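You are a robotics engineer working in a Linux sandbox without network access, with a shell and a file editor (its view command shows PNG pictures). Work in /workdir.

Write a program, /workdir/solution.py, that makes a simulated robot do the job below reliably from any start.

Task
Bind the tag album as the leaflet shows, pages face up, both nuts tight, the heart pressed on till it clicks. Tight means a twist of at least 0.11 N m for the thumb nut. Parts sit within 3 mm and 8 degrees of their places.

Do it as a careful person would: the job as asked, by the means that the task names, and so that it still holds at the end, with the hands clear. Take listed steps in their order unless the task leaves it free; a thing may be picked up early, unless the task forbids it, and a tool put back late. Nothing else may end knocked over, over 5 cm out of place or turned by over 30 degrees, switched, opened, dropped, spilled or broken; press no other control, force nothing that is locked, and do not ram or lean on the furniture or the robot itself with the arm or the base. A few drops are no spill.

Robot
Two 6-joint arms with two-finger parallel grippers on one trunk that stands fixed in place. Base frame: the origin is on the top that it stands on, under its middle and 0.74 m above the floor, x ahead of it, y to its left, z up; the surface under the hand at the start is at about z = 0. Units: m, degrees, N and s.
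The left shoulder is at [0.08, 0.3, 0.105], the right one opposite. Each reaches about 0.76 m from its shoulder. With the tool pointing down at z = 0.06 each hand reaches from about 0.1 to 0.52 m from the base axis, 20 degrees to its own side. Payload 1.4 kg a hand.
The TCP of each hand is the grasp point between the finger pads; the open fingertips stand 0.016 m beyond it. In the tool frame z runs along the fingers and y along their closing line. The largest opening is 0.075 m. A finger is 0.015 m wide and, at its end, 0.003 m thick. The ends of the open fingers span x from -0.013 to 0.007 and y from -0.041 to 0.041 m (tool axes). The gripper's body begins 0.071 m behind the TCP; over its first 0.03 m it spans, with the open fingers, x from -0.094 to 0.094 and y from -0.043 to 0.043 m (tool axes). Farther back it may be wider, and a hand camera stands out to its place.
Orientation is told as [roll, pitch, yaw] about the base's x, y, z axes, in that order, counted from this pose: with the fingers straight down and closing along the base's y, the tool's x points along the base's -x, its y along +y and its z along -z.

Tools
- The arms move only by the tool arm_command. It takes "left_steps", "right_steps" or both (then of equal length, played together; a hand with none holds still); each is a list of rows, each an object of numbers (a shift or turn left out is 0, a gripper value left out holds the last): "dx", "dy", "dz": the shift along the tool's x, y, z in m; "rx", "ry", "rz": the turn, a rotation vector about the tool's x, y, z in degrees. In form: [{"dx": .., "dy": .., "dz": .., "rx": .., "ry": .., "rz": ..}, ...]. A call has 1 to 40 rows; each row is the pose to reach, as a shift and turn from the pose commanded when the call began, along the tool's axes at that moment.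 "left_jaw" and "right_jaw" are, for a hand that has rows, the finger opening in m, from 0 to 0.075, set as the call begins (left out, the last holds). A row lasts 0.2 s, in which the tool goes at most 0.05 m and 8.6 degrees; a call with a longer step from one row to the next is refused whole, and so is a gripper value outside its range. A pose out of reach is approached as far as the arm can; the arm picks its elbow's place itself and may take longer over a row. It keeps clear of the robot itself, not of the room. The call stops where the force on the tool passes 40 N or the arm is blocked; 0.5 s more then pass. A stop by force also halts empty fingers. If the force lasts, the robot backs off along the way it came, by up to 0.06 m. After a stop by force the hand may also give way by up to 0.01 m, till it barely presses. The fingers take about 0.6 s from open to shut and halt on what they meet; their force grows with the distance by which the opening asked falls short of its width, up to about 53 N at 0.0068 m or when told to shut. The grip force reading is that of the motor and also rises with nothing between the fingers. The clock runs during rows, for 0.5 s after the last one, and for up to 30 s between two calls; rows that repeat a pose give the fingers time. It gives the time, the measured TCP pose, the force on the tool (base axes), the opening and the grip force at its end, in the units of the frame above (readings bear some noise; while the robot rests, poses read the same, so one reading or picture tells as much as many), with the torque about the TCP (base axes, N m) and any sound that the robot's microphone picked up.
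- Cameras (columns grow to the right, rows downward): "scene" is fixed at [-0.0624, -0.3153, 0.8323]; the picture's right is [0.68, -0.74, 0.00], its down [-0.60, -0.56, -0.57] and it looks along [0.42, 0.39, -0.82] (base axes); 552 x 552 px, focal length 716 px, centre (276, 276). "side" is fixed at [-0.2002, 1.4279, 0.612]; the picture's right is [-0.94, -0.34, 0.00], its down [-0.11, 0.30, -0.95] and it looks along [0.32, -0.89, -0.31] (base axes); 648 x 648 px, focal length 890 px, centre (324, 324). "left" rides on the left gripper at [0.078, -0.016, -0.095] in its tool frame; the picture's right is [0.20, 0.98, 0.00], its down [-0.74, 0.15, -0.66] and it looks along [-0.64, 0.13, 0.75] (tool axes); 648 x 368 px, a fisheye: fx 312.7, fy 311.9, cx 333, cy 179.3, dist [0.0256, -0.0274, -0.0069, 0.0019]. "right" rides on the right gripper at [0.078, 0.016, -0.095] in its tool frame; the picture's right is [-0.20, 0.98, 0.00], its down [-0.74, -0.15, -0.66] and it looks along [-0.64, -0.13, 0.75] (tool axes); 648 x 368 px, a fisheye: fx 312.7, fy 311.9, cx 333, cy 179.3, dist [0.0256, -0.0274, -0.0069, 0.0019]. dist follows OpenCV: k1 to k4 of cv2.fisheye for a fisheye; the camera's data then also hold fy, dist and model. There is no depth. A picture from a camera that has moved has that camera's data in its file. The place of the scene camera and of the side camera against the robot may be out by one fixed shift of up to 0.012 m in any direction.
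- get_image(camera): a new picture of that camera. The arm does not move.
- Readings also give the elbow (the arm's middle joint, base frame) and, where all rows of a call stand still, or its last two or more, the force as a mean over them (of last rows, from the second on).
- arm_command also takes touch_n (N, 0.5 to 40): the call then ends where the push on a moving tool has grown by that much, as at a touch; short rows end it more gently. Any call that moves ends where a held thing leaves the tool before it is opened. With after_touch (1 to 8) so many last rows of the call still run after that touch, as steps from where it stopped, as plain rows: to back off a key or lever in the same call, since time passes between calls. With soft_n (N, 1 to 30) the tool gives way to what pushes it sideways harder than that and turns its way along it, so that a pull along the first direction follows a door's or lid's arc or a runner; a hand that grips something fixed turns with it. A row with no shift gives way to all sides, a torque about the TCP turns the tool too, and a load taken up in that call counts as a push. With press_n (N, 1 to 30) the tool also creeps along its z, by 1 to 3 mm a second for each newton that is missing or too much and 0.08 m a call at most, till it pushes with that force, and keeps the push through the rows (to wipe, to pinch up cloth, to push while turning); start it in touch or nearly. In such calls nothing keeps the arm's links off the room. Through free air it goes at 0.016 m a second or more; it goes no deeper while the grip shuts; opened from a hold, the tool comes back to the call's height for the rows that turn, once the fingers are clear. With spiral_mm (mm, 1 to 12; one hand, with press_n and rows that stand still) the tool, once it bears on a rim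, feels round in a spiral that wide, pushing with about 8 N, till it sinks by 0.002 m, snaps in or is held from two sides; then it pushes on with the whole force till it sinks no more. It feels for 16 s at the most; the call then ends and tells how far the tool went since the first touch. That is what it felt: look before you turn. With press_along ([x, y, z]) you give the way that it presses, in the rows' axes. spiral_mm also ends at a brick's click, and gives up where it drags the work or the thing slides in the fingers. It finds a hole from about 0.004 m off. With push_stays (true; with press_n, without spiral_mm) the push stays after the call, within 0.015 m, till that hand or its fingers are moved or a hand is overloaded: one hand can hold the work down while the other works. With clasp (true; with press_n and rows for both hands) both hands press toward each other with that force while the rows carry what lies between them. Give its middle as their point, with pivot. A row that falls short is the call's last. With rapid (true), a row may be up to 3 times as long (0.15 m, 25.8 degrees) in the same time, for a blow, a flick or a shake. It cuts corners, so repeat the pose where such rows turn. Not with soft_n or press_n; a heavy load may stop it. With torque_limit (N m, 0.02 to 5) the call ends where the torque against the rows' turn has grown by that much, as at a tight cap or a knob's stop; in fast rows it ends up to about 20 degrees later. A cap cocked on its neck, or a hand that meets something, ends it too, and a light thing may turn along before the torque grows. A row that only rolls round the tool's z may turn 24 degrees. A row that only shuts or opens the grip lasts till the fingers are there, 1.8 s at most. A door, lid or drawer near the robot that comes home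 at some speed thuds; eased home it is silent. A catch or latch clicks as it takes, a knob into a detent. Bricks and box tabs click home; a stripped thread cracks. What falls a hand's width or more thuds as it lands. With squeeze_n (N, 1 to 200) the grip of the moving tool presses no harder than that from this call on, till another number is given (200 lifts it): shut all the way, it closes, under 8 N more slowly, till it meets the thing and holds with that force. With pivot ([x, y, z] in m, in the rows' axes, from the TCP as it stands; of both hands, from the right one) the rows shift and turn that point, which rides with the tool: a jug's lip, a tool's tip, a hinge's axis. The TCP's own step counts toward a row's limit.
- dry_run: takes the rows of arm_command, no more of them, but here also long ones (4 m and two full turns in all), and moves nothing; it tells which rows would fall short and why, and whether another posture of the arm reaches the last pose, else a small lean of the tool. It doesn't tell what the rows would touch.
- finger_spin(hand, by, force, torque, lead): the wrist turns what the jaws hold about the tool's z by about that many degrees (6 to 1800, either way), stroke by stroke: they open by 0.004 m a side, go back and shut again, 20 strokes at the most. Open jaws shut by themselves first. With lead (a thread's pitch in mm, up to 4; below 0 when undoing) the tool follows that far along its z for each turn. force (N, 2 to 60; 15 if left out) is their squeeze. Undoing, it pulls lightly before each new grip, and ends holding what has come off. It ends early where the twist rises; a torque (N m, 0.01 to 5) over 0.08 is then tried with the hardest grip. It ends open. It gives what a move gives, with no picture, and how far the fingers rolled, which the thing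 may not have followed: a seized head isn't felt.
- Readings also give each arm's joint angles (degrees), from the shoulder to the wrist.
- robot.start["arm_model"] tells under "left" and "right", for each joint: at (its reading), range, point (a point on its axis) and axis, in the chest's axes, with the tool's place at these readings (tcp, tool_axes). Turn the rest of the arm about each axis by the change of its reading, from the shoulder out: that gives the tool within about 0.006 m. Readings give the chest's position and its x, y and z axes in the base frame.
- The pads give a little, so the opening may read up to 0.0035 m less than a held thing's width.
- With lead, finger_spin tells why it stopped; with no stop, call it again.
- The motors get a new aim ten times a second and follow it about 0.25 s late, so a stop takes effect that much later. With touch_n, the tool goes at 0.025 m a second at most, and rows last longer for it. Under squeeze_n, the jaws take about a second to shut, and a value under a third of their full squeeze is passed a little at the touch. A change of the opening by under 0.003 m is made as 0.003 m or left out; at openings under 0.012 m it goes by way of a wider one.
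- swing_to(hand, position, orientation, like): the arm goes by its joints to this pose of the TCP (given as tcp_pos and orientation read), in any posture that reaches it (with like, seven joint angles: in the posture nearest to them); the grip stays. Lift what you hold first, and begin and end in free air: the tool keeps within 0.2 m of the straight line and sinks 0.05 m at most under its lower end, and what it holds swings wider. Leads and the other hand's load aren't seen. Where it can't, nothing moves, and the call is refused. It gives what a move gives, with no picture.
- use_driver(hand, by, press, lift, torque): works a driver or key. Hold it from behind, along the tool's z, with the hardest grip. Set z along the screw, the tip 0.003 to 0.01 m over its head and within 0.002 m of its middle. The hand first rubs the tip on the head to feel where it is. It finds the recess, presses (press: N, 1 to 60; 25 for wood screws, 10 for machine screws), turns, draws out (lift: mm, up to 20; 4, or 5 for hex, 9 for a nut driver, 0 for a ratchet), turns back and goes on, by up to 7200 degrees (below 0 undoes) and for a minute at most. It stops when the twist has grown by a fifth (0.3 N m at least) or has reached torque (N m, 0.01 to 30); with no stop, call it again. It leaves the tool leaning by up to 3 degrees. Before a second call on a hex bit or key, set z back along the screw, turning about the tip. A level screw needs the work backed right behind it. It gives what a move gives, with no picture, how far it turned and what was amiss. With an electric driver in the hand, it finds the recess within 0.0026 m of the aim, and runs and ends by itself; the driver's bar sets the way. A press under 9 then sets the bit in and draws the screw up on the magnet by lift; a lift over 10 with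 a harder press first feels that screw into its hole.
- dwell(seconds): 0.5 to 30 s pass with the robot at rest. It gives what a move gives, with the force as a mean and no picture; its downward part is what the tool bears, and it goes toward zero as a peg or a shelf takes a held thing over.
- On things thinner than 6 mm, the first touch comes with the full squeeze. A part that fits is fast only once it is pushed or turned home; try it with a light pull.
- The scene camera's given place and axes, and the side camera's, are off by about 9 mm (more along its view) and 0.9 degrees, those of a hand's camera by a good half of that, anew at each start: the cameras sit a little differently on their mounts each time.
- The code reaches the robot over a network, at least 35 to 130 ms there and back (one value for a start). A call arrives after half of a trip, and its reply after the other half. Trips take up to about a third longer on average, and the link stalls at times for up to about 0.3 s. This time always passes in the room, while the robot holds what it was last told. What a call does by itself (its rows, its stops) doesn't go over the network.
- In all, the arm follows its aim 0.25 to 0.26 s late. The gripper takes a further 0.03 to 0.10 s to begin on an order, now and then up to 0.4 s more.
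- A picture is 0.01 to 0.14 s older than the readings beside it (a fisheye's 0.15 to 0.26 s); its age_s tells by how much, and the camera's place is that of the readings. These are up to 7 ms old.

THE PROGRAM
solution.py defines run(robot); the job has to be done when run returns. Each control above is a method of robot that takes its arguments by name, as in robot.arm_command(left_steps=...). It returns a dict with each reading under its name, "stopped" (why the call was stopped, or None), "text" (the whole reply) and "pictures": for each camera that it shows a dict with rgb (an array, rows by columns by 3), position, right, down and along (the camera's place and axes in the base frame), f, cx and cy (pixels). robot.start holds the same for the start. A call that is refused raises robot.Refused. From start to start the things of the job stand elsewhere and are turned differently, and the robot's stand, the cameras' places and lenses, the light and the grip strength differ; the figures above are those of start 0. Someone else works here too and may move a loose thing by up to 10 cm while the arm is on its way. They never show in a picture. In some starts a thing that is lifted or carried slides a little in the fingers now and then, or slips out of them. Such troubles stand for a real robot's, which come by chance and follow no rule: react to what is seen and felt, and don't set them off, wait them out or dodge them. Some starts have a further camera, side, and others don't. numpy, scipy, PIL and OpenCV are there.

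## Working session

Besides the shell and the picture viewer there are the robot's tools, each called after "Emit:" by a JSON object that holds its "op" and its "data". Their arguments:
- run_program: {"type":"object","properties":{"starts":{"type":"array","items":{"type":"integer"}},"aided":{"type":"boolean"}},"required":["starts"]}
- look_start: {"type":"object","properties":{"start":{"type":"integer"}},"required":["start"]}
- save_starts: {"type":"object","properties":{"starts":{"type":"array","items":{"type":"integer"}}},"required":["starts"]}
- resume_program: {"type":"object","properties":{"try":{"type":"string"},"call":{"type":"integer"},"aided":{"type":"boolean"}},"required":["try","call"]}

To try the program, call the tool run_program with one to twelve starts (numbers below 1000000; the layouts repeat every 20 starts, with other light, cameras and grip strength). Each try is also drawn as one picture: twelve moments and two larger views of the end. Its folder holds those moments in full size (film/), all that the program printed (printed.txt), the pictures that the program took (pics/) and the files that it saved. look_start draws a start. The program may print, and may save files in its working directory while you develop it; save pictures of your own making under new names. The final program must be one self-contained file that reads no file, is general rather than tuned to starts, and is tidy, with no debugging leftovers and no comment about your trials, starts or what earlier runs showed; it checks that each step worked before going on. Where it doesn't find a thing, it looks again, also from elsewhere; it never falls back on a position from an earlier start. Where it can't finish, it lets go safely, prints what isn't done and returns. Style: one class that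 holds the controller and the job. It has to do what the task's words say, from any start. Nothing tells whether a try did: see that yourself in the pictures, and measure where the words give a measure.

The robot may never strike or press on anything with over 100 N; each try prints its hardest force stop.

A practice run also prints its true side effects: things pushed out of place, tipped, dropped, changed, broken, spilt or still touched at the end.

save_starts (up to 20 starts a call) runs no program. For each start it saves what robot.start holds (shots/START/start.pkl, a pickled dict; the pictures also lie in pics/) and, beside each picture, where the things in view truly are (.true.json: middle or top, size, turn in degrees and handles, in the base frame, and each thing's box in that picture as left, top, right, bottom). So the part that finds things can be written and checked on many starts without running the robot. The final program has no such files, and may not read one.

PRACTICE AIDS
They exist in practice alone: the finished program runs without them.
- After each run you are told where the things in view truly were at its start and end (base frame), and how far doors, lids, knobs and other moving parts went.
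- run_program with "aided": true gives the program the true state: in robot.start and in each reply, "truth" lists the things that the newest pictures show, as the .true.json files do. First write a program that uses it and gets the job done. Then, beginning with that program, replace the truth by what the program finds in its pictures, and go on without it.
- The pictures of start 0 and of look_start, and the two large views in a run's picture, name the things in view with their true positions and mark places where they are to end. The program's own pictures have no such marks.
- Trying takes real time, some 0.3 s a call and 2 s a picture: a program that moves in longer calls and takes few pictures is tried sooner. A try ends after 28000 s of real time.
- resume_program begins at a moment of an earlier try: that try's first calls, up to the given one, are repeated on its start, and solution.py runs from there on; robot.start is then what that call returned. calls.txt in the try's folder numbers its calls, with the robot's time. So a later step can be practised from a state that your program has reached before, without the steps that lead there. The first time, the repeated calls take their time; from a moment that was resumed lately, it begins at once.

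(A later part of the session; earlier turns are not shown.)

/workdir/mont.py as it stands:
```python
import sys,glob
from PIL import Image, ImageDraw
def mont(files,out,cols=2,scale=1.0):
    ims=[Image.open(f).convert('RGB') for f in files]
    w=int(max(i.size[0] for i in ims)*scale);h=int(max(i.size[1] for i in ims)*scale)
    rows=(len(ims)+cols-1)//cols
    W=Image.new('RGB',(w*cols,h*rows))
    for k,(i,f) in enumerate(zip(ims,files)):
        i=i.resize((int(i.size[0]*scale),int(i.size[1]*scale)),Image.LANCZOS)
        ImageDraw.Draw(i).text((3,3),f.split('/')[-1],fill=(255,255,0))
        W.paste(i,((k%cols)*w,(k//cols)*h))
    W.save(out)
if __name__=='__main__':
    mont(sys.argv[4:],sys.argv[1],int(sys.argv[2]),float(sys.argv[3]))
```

Emit:
{"op": "run_program", "data": {"starts": [148,168,129,130,131,132,133,134,136,137,138,155]}}

```text
start 148: the program ran to its end; ended at 1405 s after 576 calls; force stops 0; side effects: none; picture: runs/069_start148/film.png
truly, at the start (base frame, m): spine strip middle [0.257, -0.095, 0.021], turned 0.0 degrees; album page middle [0.327, 0.22, 0.022], turned -90.0 degrees; spine strip middle [0.257, -0.141, 0.021], turned 0.0 degrees; album page middle [0.227, 0.22, 0.022], turned -90.0 degrees; spine strip middle [0.257, -0.187, 0.021], turned 0.0 degrees; album page middle [0.422, 0.22, 0.022], turned -90.0 degrees; spine strip middle [0.257, -0.233, 0.021], turned 0.0 degrees; album front cover middle [0.417, -0.175, 0.023], turned -90.0 degrees; thumb nut middle [0.397, -0.006, 0.017], turned -129.0 degrees; thumb nut middle [0.433, -0.08, 0.017], turned -164.0 degrees; heart brad middle [0.454, -0.033, 0.018], turned -125.0 degrees; folded teal t-shirt middle [0.282, -0.384, 0.03], turned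 -89.0 degrees; yellow t-shirt middle [0.314, 0.433, 0.037], its own corners (two of the hem, then the upper outer ends) [[0.328, 0.384, 0.005], [0.268, 0.402, 0.006], [0.227, 0.431, 0.005], [0.327, 0.468, 0.006]], the middle of its top edge [0.268, 0.415, 0.051], 18% lying open; folded teal t-shirt middle [0.288, -0.379, 0.01], turned -91.0 degrees; t-shirt basket middle [0.302, 0.43, 0.033], turned 0.0 degrees; album kit board middle [0.322, 0.02, 0.01], turned -90.0 degrees
truly, at the end (base frame, m): spine strip middle [0.306, 0.02, 0.015], turned 89.0 degrees; album page middle [0.287, 0.02, 0.021], turned -90.0 degrees; spine strip middle [0.306, 0.021, 0.022], turned 90.0 degrees; album page middle [0.288, 0.021, 0.028], turned -90.0 degrees; spine strip middle [0.306, 0.021, 0.029], turned 90.0 degrees; album page middle [0.287, 0.021, 0.035], turned -90.0 degrees; spine strip middle [0.306, 0.021, 0.036], turned 90.0 degrees; album front cover middle [0.287, 0.021, 0.043], turned -90.0 degrees; thumb nut middle [0.306, 0.06, 0.047], turned -104.0 degrees; thumb nut middle [0.306, -0.02, 0.047], turned -142.0 degrees; heart brad middle [0.279, -0.01, 0.049], turned -88.0 degrees; folded teal t-shirt middle [0.282, -0.384, 0.03], turned -89.0 degrees; yellow t-shirt middle [0.314, 0.433, 0.037], its own corners (two of the hem, then the upper outer ends) [[0.328, 0.384, 0.005], [0.268, 0.402, 0.006], [0.227, 0.431, 0.005], [0.327, 0.468, 0.006]], the middle of its top edge [0.268, 0.415, 0.051], 18% lying open; folded teal t-shirt middle [0.288, -0.379, 0.01], turned -91.0 degrees; t-shirt basket middle [0.302, 0.43, 0.033], turned 0.0 degrees; red tape gun middle [0.111, 0.72, 0.029], turned 0.0 degrees
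The album is bound.

start 168: the program ran to its end; ended at 1503 s after 596 calls; force stops 0; side effects: none; picture: runs/069_start168/film.png
truly, at the start (base frame, m): spine strip middle [0.257, -0.095, 0.021], turned 0.0 degrees; album page middle [0.327, 0.22, 0.022], turned -90.0 degrees; spine strip middle [0.257, -0.141, 0.021], turned 0.0 degrees; album page middle [0.227, 0.22, 0.022], turned -90.0 degrees; spine strip middle [0.257, -0.187, 0.021], turned 0.0 degrees; album page middle [0.422, 0.22, 0.022], turned -90.0 degrees; spine strip middle [0.257, -0.233, 0.021], turned 0.0 degrees; album front cover middle [0.417, -0.175, 0.023], turned -90.0 degrees; thumb nut middle [0.397, -0.006, 0.017], turned -129.0 degrees; thumb nut middle [0.433, -0.08, 0.017], turned -164.0 degrees; heart brad middle [0.454, -0.033, 0.018], turned -125.0 degrees; folded teal t-shirt middle [0.282, -0.384, 0.03], turned -89.0 degrees; yellow t-shirt middle [0.314, 0.433, 0.037], its own corners (two of the hem, then the upper outer ends) [[0.328, 0.384, 0.005], [0.268, 0.402, 0.006], [0.227, 0.431, 0.005], [0.327, 0.468, 0.006]], the middle of its top edge [0.268, 0.415, 0.051], 18% lying open; folded teal t-shirt middle [0.288, -0.379, 0.01], turned -91.0 degrees; t-shirt basket middle [0.302, 0.43, 0.033], turned 0.0 degrees; album kit board middle [0.322, 0.02, 0.01], turned -90.0 degrees
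truly, at the end (base frame, m): album page middle [0.288, 0.019, 0.021], turned -90.0 degrees; spine strip middle [0.306, 0.019, 0.022], turned 89.0 degrees; album page middle [0.287, 0.02, 0.028], turned -91.0 degrees; spine strip middle [0.306, 0.019, 0.029], turned 89.0 degrees; album page middle [0.287, 0.019, 0.035], turned -91.0 degrees; spine strip middle [0.306, 0.019, 0.036], turned 89.0 degrees; album front cover middle [0.287, 0.02, 0.043], turned -91.0 degrees; thumb nut middle [0.306, 0.06, 0.047], turned -97.0 degrees; thumb nut middle [0.306, -0.02, 0.047], turned -132.0 degrees; heart brad middle [0.279, -0.011, 0.049], turned -91.0 degrees; folded teal t-shirt middle [0.282, -0.384, 0.03], turned -89.0 degrees; yellow t-shirt middle [0.314, 0.433, 0.037], its own corners (two of the hem, then the upper outer ends) [[0.328, 0.384, 0.005], [0.268, 0.402, 0.006], [0.227, 0.431, 0.005], [0.327, 0.468, 0.006]], the middle of its top edge [0.268, 0.415, 0.051], 18% lying open; folded teal t-shirt middle [0.288, -0.379, 0.01], turned -91.0 degrees; t-shirt basket middle [0.302, 0.43, 0.033], turned 0.0 degrees; red tape gun middle [0.111, 0.72, 0.029], turned 0.0 degrees; album back cover middle [0.287, 0.02, 0.029], turned -90.0 degrees
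Setback: the heart is not where it was seen.
The album is bound.

start 129: the program ran to its end; ended at 1466 s after 650 calls; force stops 0; side effects: none; picture: runs/069_start129/film.png
truly, at the start (base frame, m): spine strip middle [0.207, 0.005, 0.021], turned 0.0 degrees; album page middle [0.277, 0.32, 0.022], turned -90.0 degrees; spine strip middle [0.207, -0.041, 0.021], turned 0.0 degrees; album page middle [0.177, 0.32, 0.022], turned -90.0 degrees; spine strip middle [0.207, -0.087, 0.021], turned 0.0 degrees; album page middle [0.372, 0.32, 0.022], turned -90.0 degrees; spine strip middle [0.207, -0.133, 0.021], turned 0.0 degrees; album front cover middle [0.367, -0.075, 0.023], turned -90.0 degrees; thumb nut middle [0.403, 0.134, 0.017], turned -44.0 degrees; thumb nut middle [0.296, -0.005, 0.017], turned 125.0 degrees; heart brad middle [0.292, 0.057, 0.018], turned 112.0 degrees; folded teal t-shirt middle [0.232, -0.284, 0.03], turned -89.0 degrees; folded teal t-shirt middle [0.238, -0.279, 0.01], turned -91.0 degrees; album leaflet middle [0.539, 0.113, 0.133], turned -90.0 degrees; album kit board middle [0.272, 0.12, 0.01], turned -90.0 degrees; album back cover middle [0.237, 0.12, 0.029], turned -90.0 degrees
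truly, at the end (base frame, m): spine strip middle [0.257, 0.12, 0.015], turned -90.0 degrees; album page middle [0.238, 0.12, 0.021], turned -90.0 degrees; spine strip middle [0.256, 0.12, 0.022], turned -90.0 degrees; album page middle [0.238, 0.12, 0.028], turned -90.0 degrees; spine strip middle [0.256, 0.12, 0.029], turned 90.0 degrees; album page middle [0.237, 0.12, 0.035], turned -90.0 degrees; spine strip middle [0.257, 0.12, 0.036], turned 90.0 degrees; album front cover middle [0.238, 0.12, 0.043], turned -90.0 degrees; thumb nut middle [0.257, 0.16, 0.047], turned -38.0 degrees; thumb nut middle [0.257, 0.08, 0.047], turned 154.0 degrees; heart brad middle [0.23, 0.089, 0.049], turned -90.0 degrees; folded teal t-shirt middle [0.232, -0.284, 0.03], turned -89.0 degrees; folded teal t-shirt middle [0.238, -0.279, 0.01], turned -91.0 degrees; yellow t-shirt middle [0.264, 0.533, 0.037], its own corners (two of the hem, then the upper outer ends) [[0.278, 0.484, 0.005], [0.218, 0.502, 0.006], [0.177, 0.531, 0.005], [0.277, 0.568, 0.006]], the middle of its top edge [0.218, 0.515, 0.051], 18% lying open; t-shirt basket middle [0.252, 0.53, 0.033], turned 0.0 degrees; album back cover middle [0.238, 0.12, 0.029], turned -90.0 degrees
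Setback: the left arm was stopped: stopped in row 4 (left hand): the held thing left the tool; the commanded pose is now the measured one.
The album is bound.

start 130: the program ran to its end; ended at 1329 s after 548 calls; force stops 0; side effects: none; picture: runs/069_start130/film.png
truly, at the start (base frame, m): spine strip middle [0.257, -0.095, 0.021], turned 0.0 degrees; album page middle [0.327, 0.22, 0.022], turned -90.0 degrees; spine strip middle [0.257, -0.141, 0.021], turned 0.0 degrees; album page middle [0.227, 0.22, 0.022], turned -90.0 degrees; spine strip middle [0.257, -0.187, 0.021], turned 0.0 degrees; album page middle [0.422, 0.22, 0.022], turned -90.0 degrees; spine strip middle [0.257, -0.233, 0.021], turned 0.0 degrees; album front cover middle [0.417, -0.175, 0.023], turned -90.0 degrees; thumb nut middle [0.463, 0.06, 0.017], turned -21.0 degrees; thumb nut middle [0.383, -0.026, 0.017], turned 140.0 degrees; heart brad middle [0.403, 0.083, 0.018], turned 135.0 degrees; folded teal t-shirt middle [0.282, -0.384, 0.03], turned -89.0 degrees; yellow t-shirt middle [0.314, 0.433, 0.037], its own corners (two of the hem, then the upper outer ends) [[0.328, 0.384, 0.005], [0.268, 0.402, 0.006], [0.227, 0.431, 0.005], [0.327, 0.468, 0.006]], the middle of its top edge [0.268, 0.415, 0.051], 18% lying open; folded teal t-shirt middle [0.288, -0.379, 0.01], turned -91.0 degrees; t-shirt basket middle [0.302, 0.43, 0.033], turned 0.0 degrees; album kit board middle [0.322, 0.02, 0.01], turned -90.0 degrees
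truly, at the end (base frame, m): spine strip middle [0.306, 0.02, 0.015], turned 90.0 degrees; album page middle [0.287, 0.02, 0.021], turned -90.0 degrees; spine strip middle [0.306, 0.019, 0.022], turned 90.0 degrees; album page middle [0.287, 0.019, 0.028], turned -90.0 degrees; spine strip middle [0.306, 0.02, 0.029], turned 90.0 degrees; album page middle [0.286, 0.02, 0.035], turned -90.0 degrees; spine strip middle [0.306, 0.02, 0.036], turned 90.0 degrees; album front cover middle [0.287, 0.02, 0.043], turned -90.0 degrees; thumb nut middle [0.306, 0.06, 0.047], turned -19.0 degrees; thumb nut middle [0.306, -0.02, 0.047], turned 152.0 degrees; heart brad middle [0.279, -0.011, 0.049], turned -91.0 degrees; folded teal t-shirt middle [0.282, -0.384, 0.03], turned -89.0 degrees; yellow t-shirt middle [0.314, 0.433, 0.037], its own corners (two of the hem, then the upper outer ends) [[0.328, 0.384, 0.005], [0.268, 0.402, 0.006], [0.227, 0.431, 0.005], [0.327, 0.468, 0.006]], the middle of its top edge [0.268, 0.415, 0.051], 18% lying open; t-shirt basket middle [0.302, 0.43, 0.033], turned 0.0 degrees; folded teal t-shirt middle [0.288, -0.379, 0.01], turned -91.0 degrees; red tape gun middle [0.111, 0.72, 0.029], turned 0.0 degrees
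The album is bound.

start 131: the program ran to its end; ended at 1511 s after 630 calls; force stops 0; side effects: none; picture: runs/069_start131/film.png
truly, at the start (base frame, m): spine strip middle [0.307, 0.005, 0.021], turned 0.0 degrees; album page middle [0.377, 0.32, 0.022], turned -90.0 degrees; spine strip middle [0.307, -0.041, 0.021], turned 0.0 degrees; album page middle [0.277, 0.32, 0.022], turned -90.0 degrees; spine strip middle [0.307, -0.087, 0.021], turned 0.0 degrees; album page middle [0.472, 0.32, 0.022], turned -90.0 degrees; spine strip middle [0.307, -0.133, 0.021], turned 0.0 degrees; album front cover middle [0.467, -0.075, 0.023], turned -90.0 degrees; thumb nut middle [0.418, 0.219, 0.017], turned -30.0 degrees; thumb nut middle [0.506, 0.045, 0.017], turned -68.0 degrees; heart brad middle [0.406, -0.055, 0.018], turned -150.0 degrees; folded teal t-shirt middle [0.332, -0.284, 0.03], turned -89.0 degrees; folded teal t-shirt middle [0.338, -0.279, 0.01], turned -91.0 degrees; album kit board middle [0.372, 0.12, 0.01], turned -90.0 degrees; album back cover middle [0.337, 0.12, 0.029], turned -90.0 degrees; yellow t-shirt middle [0.364, 0.533, 0.037], its own corners (two of the hem, then the upper outer ends) [[0.378, 0.484, 0.005], [0.318, 0.502, 0.006], [0.277, 0.531, 0.005], [0.377, 0.568, 0.006]], the middle of its top edge [0.318, 0.515, 0.051], 18% lying open
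truly, at the end (base frame, m): spine strip middle [0.357, 0.12, 0.015], turned -91.0 degrees; album page middle [0.337, 0.12, 0.021], turned -90.0 degrees; spine strip middle [0.356, 0.12, 0.022], turned -91.0 degrees; album page middle [0.337, 0.12, 0.028], turned -91.0 degrees; spine strip middle [0.357, 0.12, 0.029], turned -90.0 degrees; album page middle [0.337, 0.12, 0.035], turned -91.0 degrees; spine strip middle [0.356, 0.12, 0.036], turned -91.0 degrees; album front cover middle [0.337, 0.121, 0.043], turned -91.0 degrees; thumb nut middle [0.356, 0.16, 0.047], turned -15.0 degrees; thumb nut middle [0.356, 0.08, 0.047], turned -37.0 degrees; heart brad middle [0.328, 0.09, 0.049], turned -90.0 degrees; folded teal t-shirt middle [0.332, -0.284, 0.03], turned -89.0 degrees; folded teal t-shirt middle [0.338, -0.279, 0.01], turned -91.0 degrees; yellow t-shirt middle [0.364, 0.533, 0.037], its own corners (two of the hem, then the upper outer ends) [[0.378, 0.484, 0.005], [0.318, 0.502, 0.006], [0.277, 0.531, 0.005], [0.377, 0.568, 0.006]], the middle of its top edge [0.318, 0.515, 0.051], 18% lying open; t-shirt basket middle [0.352, 0.53, 0.033], turned 0.0 degrees; album back cover middle [0.337, 0.12, 0.029], turned -90.0 degrees
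The album is bound.

start 132: the program ran to its end; ended at 1290 s after 533 calls; force stops 0; side effects: none; picture: runs/069_start132/film.png
truly, at the start (base frame, m): spine strip middle [0.207, 0.005, 0.021], turned 0.0 degrees; album page middle [0.277, 0.32, 0.022], turned -90.0 degrees; spine strip middle [0.207, -0.041, 0.021], turned 0.0 degrees; album page middle [0.177, 0.32, 0.022], turned -90.0 degrees; spine strip middle [0.207, -0.087, 0.021], turned 0.0 degrees; album page middle [0.372, 0.32, 0.022], turned -90.0 degrees; spine strip middle [0.207, -0.133, 0.021], turned 0.0 degrees; album front cover middle [0.367, -0.075, 0.023], turned -90.0 degrees; thumb nut middle [0.354, 0.07, 0.017], turned -90.0 degrees; thumb nut middle [0.307, -0.028, 0.017], turned -145.0 degrees; heart brad middle [0.284, 0.221, 0.018], turned -177.0 degrees; folded teal t-shirt middle [0.232, -0.284, 0.03], turned -89.0 degrees; folded teal t-shirt middle [0.238, -0.279, 0.01], turned -91.0 degrees; album leaflet middle [0.536, 0.104, 0.133], turned -90.0 degrees; album kit board middle [0.272, 0.12, 0.01], turned -90.0 degrees; album back cover middle [0.237, 0.12, 0.029], turned -90.0 degrees
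truly, at the end (base frame, m): spine strip middle [0.256, 0.12, 0.015], turned -90.0 degrees; album page middle [0.237, 0.12, 0.021], turned -91.0 degrees; spine strip middle [0.256, 0.12, 0.022], turned -91.0 degrees; album page middle [0.237, 0.12, 0.028], turned -91.0 degrees; spine strip middle [0.256, 0.12, 0.029], turned -90.0 degrees; album page middle [0.237, 0.119, 0.035], turned -91.0 degrees; spine strip middle [0.256, 0.12, 0.036], turned 89.0 degrees; album front cover middle [0.237, 0.12, 0.043], turned -91.0 degrees; thumb nut middle [0.256, 0.16, 0.047], turned -41.0 degrees; thumb nut middle [0.256, 0.08, 0.047], turned -115.0 degrees; heart brad middle [0.229, 0.089, 0.049], turned -91.0 degrees; folded teal t-shirt middle [0.232, -0.284, 0.03], turned -89.0 degrees; folded teal t-shirt middle [0.238, -0.279, 0.01], turned -91.0 degrees; yellow t-shirt middle [0.264, 0.533, 0.037], its own corners (two of the hem, then the upper outer ends) [[0.278, 0.484, 0.005], [0.218, 0.502, 0.006], [0.177, 0.531, 0.005], [0.277, 0.568, 0.006]], the middle of its top edge [0.218, 0.515, 0.051], 18% lying open; t-shirt basket middle [0.252, 0.53, 0.033], turned 0.0 degrees; album back cover middle [0.237, 0.12, 0.029], turned -90.0 degrees
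Setback: the thumb nut is not where it was seen.
The album is bound.

start 133: the program ran to its end; ended at 1439 s after 600 calls; force stops 0; side effects: none; picture: runs/069_start133/film.png
truly, at the start (base frame, m): spine strip middle [0.257, -0.045, 0.021], turned 0.0 degrees; album page middle [0.327, 0.27, 0.022], turned -90.0 degrees; spine strip middle [0.257, -0.091, 0.021], turned 0.0 degrees; album page middle [0.227, 0.27, 0.022], turned -90.0 degrees; spine strip middle [0.257, -0.137, 0.021], turned 0.0 degrees; album page middle [0.422, 0.27, 0.022], turned -90.0 degrees; spine strip middle [0.257, -0.183, 0.021], turned 0.0 degrees; album front cover middle [0.417, -0.125, 0.023], turned -90.0 degrees; thumb nut middle [0.345, -0.084, 0.017], turned -150.0 degrees; thumb nut middle [0.423, 0.1, 0.017], turned 111.0 degrees; heart brad middle [0.383, 0.087, 0.018], turned -80.0 degrees; folded teal t-shirt middle [0.282, -0.334, 0.03], turned -89.0 degrees; folded teal t-shirt middle [0.288, -0.329, 0.01], turned -91.0 degrees; yellow t-shirt middle [0.314, 0.483, 0.037], its own corners (two of the hem, then the upper outer ends) [[0.328, 0.434, 0.005], [0.268, 0.452, 0.006], [0.227, 0.481, 0.005], [0.327, 0.518, 0.006]], the middle of its top edge [0.268, 0.465, 0.051], 18% lying open; t-shirt basket middle [0.302, 0.48, 0.033], turned 0.0 degrees; album kit board middle [0.322, 0.07, 0.01], turned -90.0 degrees
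truly, at the end (base frame, m): spine strip middle [0.306, 0.07, 0.015], turned -90.0 degrees; album page middle [0.287, 0.069, 0.021], turned -90.0 degrees; spine strip middle [0.307, 0.07, 0.022], turned -90.0 degrees; album page middle [0.288, 0.069, 0.028], turned -90.0 degrees; spine strip middle [0.306, 0.07, 0.029], turned 90.0 degrees; album page middle [0.287, 0.07, 0.035], turned -90.0 degrees; spine strip middle [0.306, 0.07, 0.036], turned 90.0 degrees; album front cover middle [0.287, 0.07, 0.043], turned -90.0 degrees; thumb nut middle [0.306, 0.03, 0.047], turned -130.0 degrees; thumb nut middle [0.306, 0.11, 0.047], turned 116.0 degrees; heart brad middle [0.279, 0.039, 0.049], turned -90.0 degrees; folded teal t-shirt middle [0.282, -0.334, 0.03], turned -89.0 degrees; yellow t-shirt middle [0.314, 0.483, 0.037], its own corners (two of the hem, then the upper outer ends) [[0.328, 0.434, 0.005], [0.268, 0.452, 0.006], [0.227, 0.481, 0.005], [0.327, 0.518, 0.006]], the middle of its top edge [0.268, 0.465, 0.051], 18% lying open; folded teal t-shirt middle [0.288, -0.329, 0.01], turned -91.0 degrees; t-shirt basket middle [0.302, 0.48, 0.033], turned 0.0 degrees; album back cover middle [0.287, 0.069, 0.029], turned -90.0 degrees
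Setback: the left arm was stopped: stopped in row 12 (left hand): the held thing left the tool; the commanded pose is now the measured one.
Setback: the left arm was stopped: stopped in row 10 (left hand): the held thing left the tool; the commanded pose is now the measured one.
The album is bound.

start 134: the program ran to its end; ended at 1723 s after 670 calls; force stops 0; side effects: none; picture: runs/069_start134/film.png
truly, at the start (base frame, m): spine strip middle [0.307, 0.005, 0.021], turned 0.0 degrees; album page middle [0.377, 0.32, 0.022], turned -90.0 degrees; spine strip middle [0.307, -0.041, 0.021], turned 0.0 degrees; album page middle [0.277, 0.32, 0.022], turned -90.0 degrees; spine strip middle [0.307, -0.087, 0.021], turned 0.0 degrees; album page middle [0.472, 0.32, 0.022], turned -90.0 degrees; spine strip middle [0.307, -0.133, 0.021], turned 0.0 degrees; album front cover middle [0.467, -0.075, 0.023], turned -90.0 degrees; thumb nut middle [0.39, 0.096, 0.017], turned 5.0 degrees; thumb nut middle [0.511, 0.111, 0.017], turned 96.0 degrees; heart brad middle [0.449, 0.064, 0.018], turned 70.0 degrees; folded teal t-shirt middle [0.332, -0.284, 0.03], turned -89.0 degrees; folded teal t-shirt middle [0.338, -0.279, 0.01], turned -91.0 degrees; album kit board middle [0.372, 0.12, 0.01], turned -90.0 degrees; album back cover middle [0.337, 0.12, 0.029], turned -90.0 degrees; yellow t-shirt middle [0.364, 0.533, 0.037], its own corners (two of the hem, then the upper outer ends) [[0.378, 0.484, 0.005], [0.318, 0.502, 0.006], [0.277, 0.531, 0.005], [0.377, 0.568, 0.006]], the middle of its top edge [0.318, 0.515, 0.051], 18% lying open
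truly, at the end (base frame, m): spine strip middle [0.356, 0.12, 0.015], turned -91.0 degrees; album page middle [0.337, 0.12, 0.021], turned -91.0 degrees; spine strip middle [0.356, 0.12, 0.022], turned -90.0 degrees; album page middle [0.338, 0.119, 0.028], turned -90.0 degrees; spine strip middle [0.356, 0.119, 0.029], turned -91.0 degrees; album page middle [0.337, 0.119, 0.035], turned -90.0 degrees; spine strip middle [0.356, 0.119, 0.036], turned -90.0 degrees; album front cover middle [0.337, 0.12, 0.043], turned -90.0 degrees; thumb nut middle [0.356, 0.16, 0.047], turned -65.0 degrees; thumb nut middle [0.356, 0.08, 0.047], turned -107.0 degrees; heart brad middle [0.329, 0.089, 0.049], turned -91.0 degrees; folded teal t-shirt middle [0.332, -0.284, 0.03], turned -89.0 degrees; folded teal t-shirt middle [0.338, -0.279, 0.01], turned -91.0 degrees; yellow t-shirt middle [0.364, 0.533, 0.037], its own corners (two of the hem, then the upper outer ends) [[0.378, 0.484, 0.005], [0.318, 0.502, 0.006], [0.277, 0.531, 0.005], [0.377, 0.568, 0.006]], the middle of its top edge [0.318, 0.515, 0.051], 18% lying open; t-shirt basket middle [0.352, 0.53, 0.033], turned 0.0 degrees; album back cover middle [0.337, 0.12, 0.029], turned -90.0 degrees
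Setback: the left arm was stopped: stopped in row 7 (left hand): the held thing left the tool; the commanded pose is now the measured one.
Setback: the left arm was stopped: stopped in row 3 (left hand): the held thing left the tool; the commanded pose is now the measured one.
Setback: the heart does not come to rest over its place.
The album is bound.

start 136: the program ran to its end; ended at 1415 s after 576 calls; force stops 0; side effects: none; picture: runs/069_start136/film.png
truly, at the start (base frame, m): spine strip middle [0.257, -0.045, 0.021], turned 0.0 degrees; album page middle [0.327, 0.27, 0.022], turned -90.0 degrees; spine strip middle [0.257, -0.091, 0.021], turned 0.0 degrees; album page middle [0.227, 0.27, 0.022], turned -90.0 degrees; spine strip middle [0.257, -0.137, 0.021], turned 0.0 degrees; album page middle [0.422, 0.27, 0.022], turned -90.0 degrees; spine strip middle [0.257, -0.183, 0.021], turned 0.0 degrees; album front cover middle [0.417, -0.125, 0.023], turned -90.0 degrees; thumb nut middle [0.343, 0.125, 0.017], turned 48.0 degrees; thumb nut middle [0.462, 0.009, 0.017], turned 92.0 degrees; heart brad middle [0.423, 0.116, 0.018], turned -5.0 degrees; folded teal t-shirt middle [0.282, -0.334, 0.03], turned -89.0 degrees; folded teal t-shirt middle [0.288, -0.329, 0.01], turned -91.0 degrees; yellow t-shirt middle [0.314, 0.483, 0.037], its own corners (two of the hem, then the upper outer ends) [[0.328, 0.434, 0.005], [0.268, 0.452, 0.006], [0.227, 0.481, 0.005], [0.327, 0.518, 0.006]], the middle of its top edge [0.268, 0.465, 0.051], 18% lying open; t-shirt basket middle [0.302, 0.48, 0.033], turned 0.0 degrees; album kit board middle [0.322, 0.07, 0.01], turned -90.0 degrees
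truly, at the end (base frame, m): spine strip middle [0.306, 0.07, 0.015], turned -91.0 degrees; album page middle [0.287, 0.07, 0.021], turned -91.0 degrees; spine strip middle [0.306, 0.07, 0.022], turned -90.0 degrees; album page middle [0.287, 0.07, 0.028], turned -90.0 degrees; spine strip middle [0.306, 0.07, 0.029], turned -91.0 degrees; album page middle [0.287, 0.07, 0.035], turned -91.0 degrees; spine strip middle [0.306, 0.07, 0.036], turned 89.0 degrees; album front cover middle [0.287, 0.071, 0.043], turned -91.0 degrees; thumb nut middle [0.306, 0.11, 0.047], turned -35.0 degrees; thumb nut middle [0.306, 0.03, 0.047], turned 116.0 degrees; heart brad middle [0.278, 0.04, 0.049], turned -90.0 degrees; folded teal t-shirt middle [0.282, -0.334, 0.03], turned -89.0 degrees; yellow t-shirt middle [0.314, 0.483, 0.037], its own corners (two of the hem, then the upper outer ends) [[0.328, 0.434, 0.005], [0.268, 0.452, 0.006], [0.227, 0.481, 0.005], [0.327, 0.518, 0.006]], the middle of its top edge [0.268, 0.465, 0.051], 18% lying open; folded teal t-shirt middle [0.288, -0.329, 0.01], turned -91.0 degrees; t-shirt basket middle [0.302, 0.48, 0.033], turned 0.0 degrees; album back cover middle [0.287, 0.07, 0.029], turned -90.0 degrees
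Setback: the left arm was stopped: stopped in row 14 (left hand): the held thing left the tool; the commanded pose is now the measured one.
Setback: the fingers have not closed on the pink page.
The album is bound.

start 137: the program ran to its end; ended at 1410 s after 589 calls; force stops 0; side effects: none; picture: runs/069_start137/film.png
truly, at the start (base frame, m): spine strip middle [0.207, -0.095, 0.021], turned 0.0 degrees; album page middle [0.277, 0.22, 0.022], turned -90.0 degrees; spine strip middle [0.207, -0.141, 0.021], turned 0.0 degrees; album page middle [0.177, 0.22, 0.022], turned -90.0 degrees; spine strip middle [0.207, -0.187, 0.021], turned 0.0 degrees; album page middle [0.372, 0.22, 0.022], turned -90.0 degrees; spine strip middle [0.207, -0.233, 0.021], turned 0.0 degrees; album front cover middle [0.367, -0.175, 0.023], turned -90.0 degrees; thumb nut middle [0.274, 0.124, 0.017], turned 45.0 degrees; thumb nut middle [0.384, 0.071, 0.017], turned -171.0 degrees; heart brad middle [0.297, -0.179, 0.018], turned -84.0 degrees; yellow t-shirt middle [0.264, 0.433, 0.037], its own corners (two of the hem, then the upper outer ends) [[0.278, 0.384, 0.005], [0.218, 0.402, 0.006], [0.177, 0.431, 0.005], [0.277, 0.468, 0.006]], the middle of its top edge [0.218, 0.415, 0.051], 18% lying open; folded teal t-shirt middle [0.232, -0.384, 0.03], turned -89.0 degrees; folded teal t-shirt middle [0.238, -0.379, 0.01], turned -91.0 degrees; t-shirt basket middle [0.252, 0.43, 0.033], turned 0.0 degrees; album leaflet middle [0.543, 0.033, 0.133], turned -91.0 degrees
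truly, at the end (base frame, m): spine strip middle [0.256, 0.02, 0.015], turned 90.0 degrees; album page middle [0.237, 0.02, 0.021], turned -90.0 degrees; spine strip middle [0.256, 0.02, 0.022], turned 90.0 degrees; album page middle [0.237, 0.02, 0.028], turned -90.0 degrees; spine strip middle [0.255, 0.02, 0.029], turned 90.0 degrees; album page middle [0.237, 0.02, 0.035], turned -90.0 degrees; spine strip middle [0.255, 0.02, 0.036], turned 89.0 degrees; album front cover middle [0.237, 0.021, 0.043], turned -91.0 degrees; thumb nut middle [0.256, -0.02, 0.047], turned 48.0 degrees; thumb nut middle [0.256, 0.06, 0.047], turned 175.0 degrees; heart brad middle [0.228, -0.01, 0.049], turned -89.0 degrees; yellow t-shirt middle [0.264, 0.433, 0.037], its own corners (two of the hem, then the upper outer ends) [[0.278, 0.384, 0.005], [0.218, 0.402, 0.006], [0.177, 0.431, 0.005], [0.277, 0.468, 0.006]], the middle of its top edge [0.218, 0.415, 0.051], 18% lying open; folded teal t-shirt middle [0.232, -0.384, 0.03], turned -89.0 degrees; t-shirt basket middle [0.252, 0.43, 0.033], turned 0.0 degrees; folded teal t-shirt middle [0.238, -0.379, 0.01], turned -91.0 degrees; album back cover middle [0.237, 0.02, 0.029], turned -90.0 degrees
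The album is bound.

start 138: the program ran to its end; ended at 1431 s after 592 calls; force stops 0; side effects: none; picture: runs/069_start138/film.png
truly, at the start (base frame, m): spine strip middle [0.257, -0.095, 0.021], turned 0.0 degrees; album page middle [0.327, 0.22, 0.022], turned -90.0 degrees; spine strip middle [0.257, -0.141, 0.021], turned 0.0 degrees; album page middle [0.227, 0.22, 0.022], turned -90.0 degrees; spine strip middle [0.257, -0.187, 0.021], turned 0.0 degrees; album page middle [0.422, 0.22, 0.022], turned -90.0 degrees; spine strip middle [0.257, -0.233, 0.021], turned 0.0 degrees; album front cover middle [0.417, -0.175, 0.023], turned -90.0 degrees; thumb nut middle [0.384, 0.045, 0.017], turned -135.0 degrees; thumb nut middle [0.45, -0.021, 0.017], turned 137.0 degrees; heart brad middle [0.331, 0.129, 0.018], turned -146.0 degrees; folded teal t-shirt middle [0.282, -0.384, 0.03], turned -89.0 degrees; yellow t-shirt middle [0.314, 0.433, 0.037], its own corners (two of the hem, then the upper outer ends) [[0.328, 0.384, 0.005], [0.268, 0.402, 0.006], [0.227, 0.431, 0.005], [0.327, 0.468, 0.006]], the middle of its top edge [0.268, 0.415, 0.051], 18% lying open; folded teal t-shirt middle [0.288, -0.379, 0.01], turned -91.0 degrees; t-shirt basket middle [0.302, 0.43, 0.033], turned 0.0 degrees; album kit board middle [0.322, 0.02, 0.01], turned -90.0 degrees
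truly, at the end (base frame, m): spine strip middle [0.306, 0.02, 0.015], turned 90.0 degrees; album page middle [0.287, 0.02, 0.021], turned -90.0 degrees; spine strip middle [0.306, 0.02, 0.022], turned 90.0 degrees; album page middle [0.287, 0.021, 0.028], turned -90.0 degrees; spine strip middle [0.306, 0.02, 0.029], turned 90.0 degrees; album page middle [0.287, 0.02, 0.035], turned -90.0 degrees; spine strip middle [0.306, 0.02, 0.036], turned 90.0 degrees; album front cover middle [0.287, 0.02, 0.043], turned -90.0 degrees; thumb nut middle [0.306, 0.06, 0.047], turned -130.0 degrees; thumb nut middle [0.306, -0.02, 0.047], turned -14.0 degrees; heart brad middle [0.278, -0.011, 0.049], turned -91.0 degrees; folded teal t-shirt middle [0.282, -0.384, 0.03], turned -89.0 degrees; yellow t-shirt middle [0.314, 0.433, 0.037], its own corners (two of the hem, then the upper outer ends) [[0.328, 0.384, 0.005], [0.268, 0.402, 0.006], [0.227, 0.431, 0.005], [0.327, 0.468, 0.006]], the middle of its top edge [0.268, 0.415, 0.051], 18% lying open; folded teal t-shirt middle [0.288, -0.379, 0.01], turned -91.0 degrees; t-shirt basket middle [0.302, 0.43, 0.033], turned 0.0 degrees; red tape gun middle [0.111, 0.72, 0.029], turned 0.0 degrees
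Setback: the left arm was stopped: stopped in row 12 (left hand): the held thing left the tool; the commanded pose is now the measured one.
The album is bound.

start 155: the program ran to its end; ended at 1534 s after 626 calls; force stops 0; side effects: none; picture: runs/069_start155/film.png
truly, at the start (base frame, m): spine strip middle [0.257, -0.145, 0.021], turned 0.0 degrees; album page middle [0.327, 0.17, 0.022], turned -90.0 degrees; spine strip middle [0.257, -0.191, 0.021], turned 0.0 degrees; album page middle [0.227, 0.17, 0.022], turned -90.0 degrees; spine strip middle [0.257, -0.237, 0.021], turned 0.0 degrees; album page middle [0.422, 0.17, 0.022], turned -90.0 degrees; spine strip middle [0.257, -0.283, 0.021], turned 0.0 degrees; album front cover middle [0.417, -0.225, 0.023], turned -90.0 degrees; thumb nut middle [0.47, -0.176, 0.017], turned -83.0 degrees; thumb nut middle [0.308, 0.07, 0.017], turned 51.0 degrees; heart brad middle [0.396, 0.016, 0.018], turned -144.0 degrees; yellow t-shirt middle [0.314, 0.383, 0.037], its own corners (two of the hem, then the upper outer ends) [[0.328, 0.334, 0.005], [0.268, 0.352, 0.006], [0.227, 0.381, 0.005], [0.327, 0.418, 0.006]], the middle of its top edge [0.268, 0.365, 0.051], 18% lying open; t-shirt basket middle [0.302, 0.38, 0.033], turned 0.0 degrees; folded teal t-shirt middle [0.282, -0.434, 0.03], turned -89.0 degrees; folded teal t-shirt middle [0.288, -0.429, 0.01], turned -91.0 degrees; album kit board middle [0.322, -0.03, 0.01], turned -90.0 degrees
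truly, at the end (base frame, m): spine strip middle [0.306, -0.03, 0.015], turned 89.0 degrees; album page middle [0.287, -0.029, 0.021], turned -90.0 degrees; spine strip middle [0.305, -0.03, 0.022], turned 90.0 degrees; album page middle [0.288, -0.03, 0.028], turned -90.0 degrees; spine strip middle [0.306, -0.03, 0.029], turned 90.0 degrees; album page middle [0.287, -0.03, 0.035], turned -90.0 degrees; spine strip middle [0.306, -0.03, 0.036], turned 90.0 degrees; album front cover middle [0.287, -0.03, 0.043], turned -90.0 degrees; thumb nut middle [0.306, -0.07, 0.047], turned -49.0 degrees; thumb nut middle [0.306, 0.01, 0.047], turned 71.0 degrees; heart brad middle [0.279, -0.061, 0.049], turned -91.0 degrees; yellow t-shirt middle [0.314, 0.383, 0.037], its own corners (two of the hem, then the upper outer ends) [[0.328, 0.334, 0.005], [0.268, 0.352, 0.006], [0.227, 0.381, 0.005], [0.327, 0.418, 0.006]], the middle of its top edge [0.268, 0.365, 0.051], 18% lying open; folded teal t-shirt middle [0.282, -0.434, 0.03], turned -89.0 degrees; t-shirt basket middle [0.302, 0.38, 0.033], turned 0.0 degrees; folded teal t-shirt middle [0.288, -0.429, 0.01], turned -91.0 degrees; album back cover middle [0.287, -0.03, 0.029], turned -90.0 degrees
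The album is bound.
```

```bash
cd /workdir; cmp solution.py runs/069_start155/solution.py && cmp solution.py final_v13.py && echo same; grep -c "held thing left" runs/069_*/printed.txt | grep -v ':0'; F=""; for d in runs/069_*; do F="$F $d/pics/$(ls $d/pics | grep png | sort -n | tail -1)"; done; python mont.py v/a.png 3 .8 $F
```

```text
same
runs/069_start129/printed.txt:1
runs/069_start133/printed.txt:2
runs/069_start134/printed.txt:2
runs/069_start136/printed.txt:1
runs/069_start138/printed.txt:1
```

View /workdir/v/a.png

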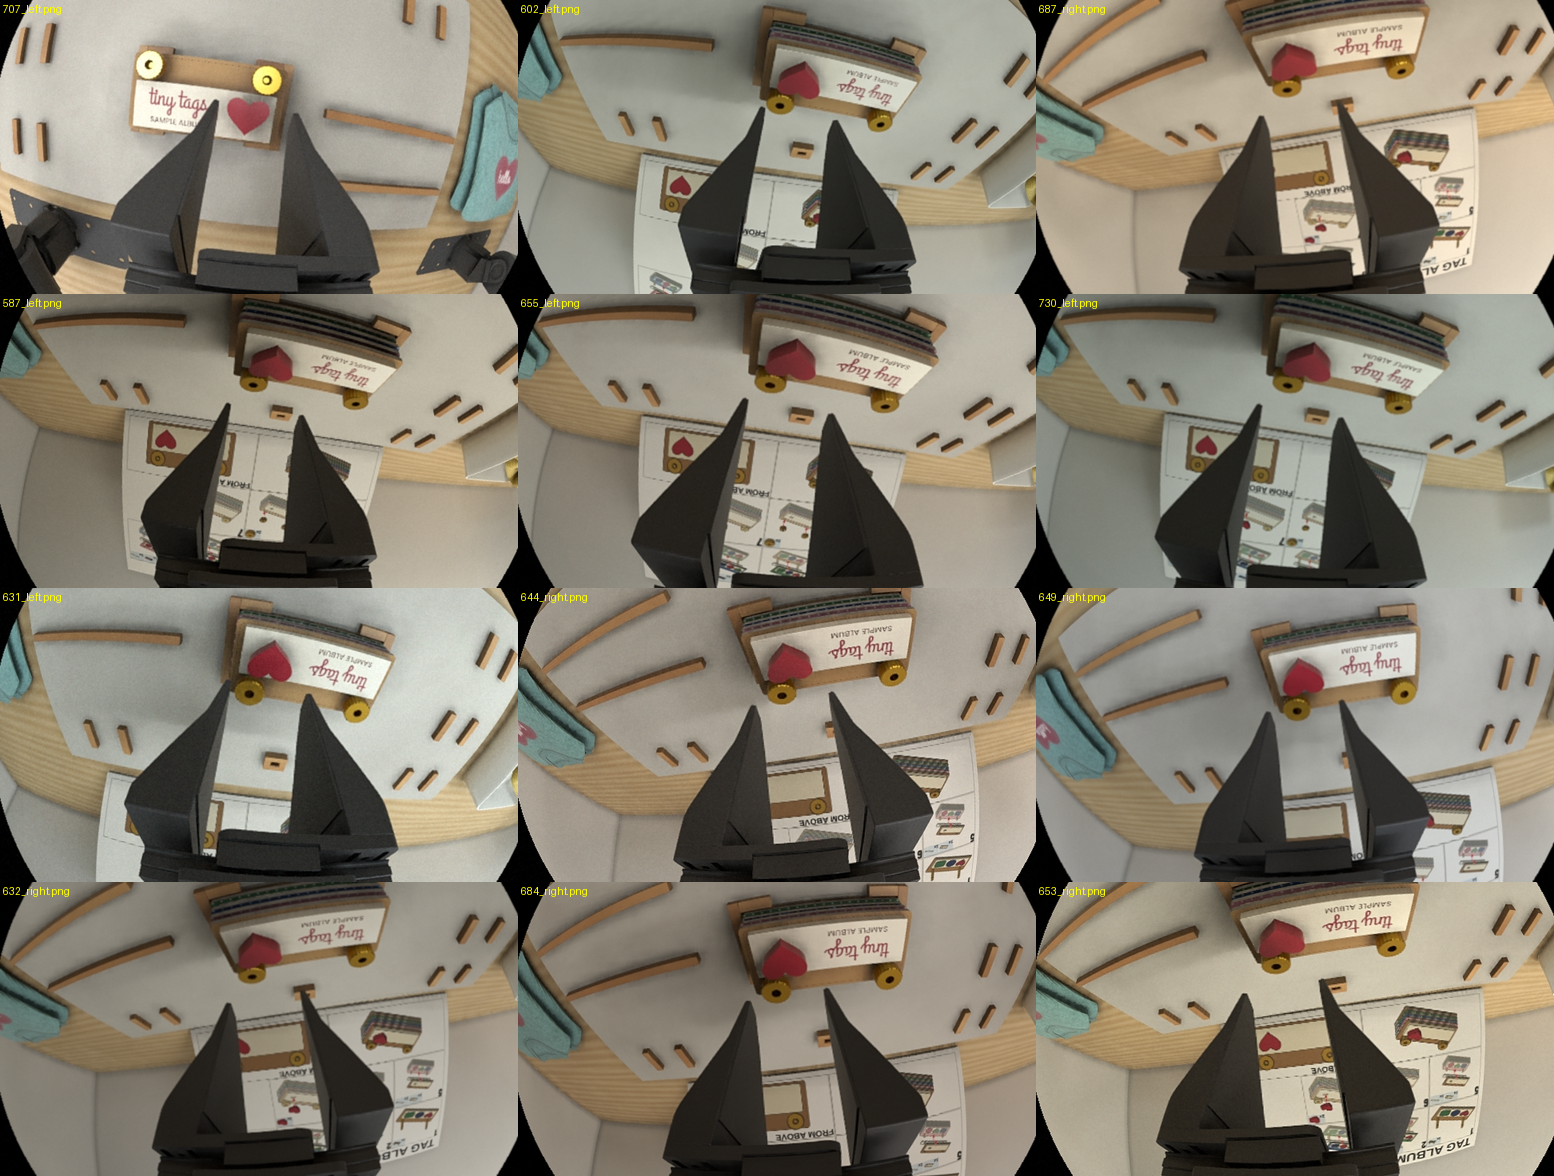

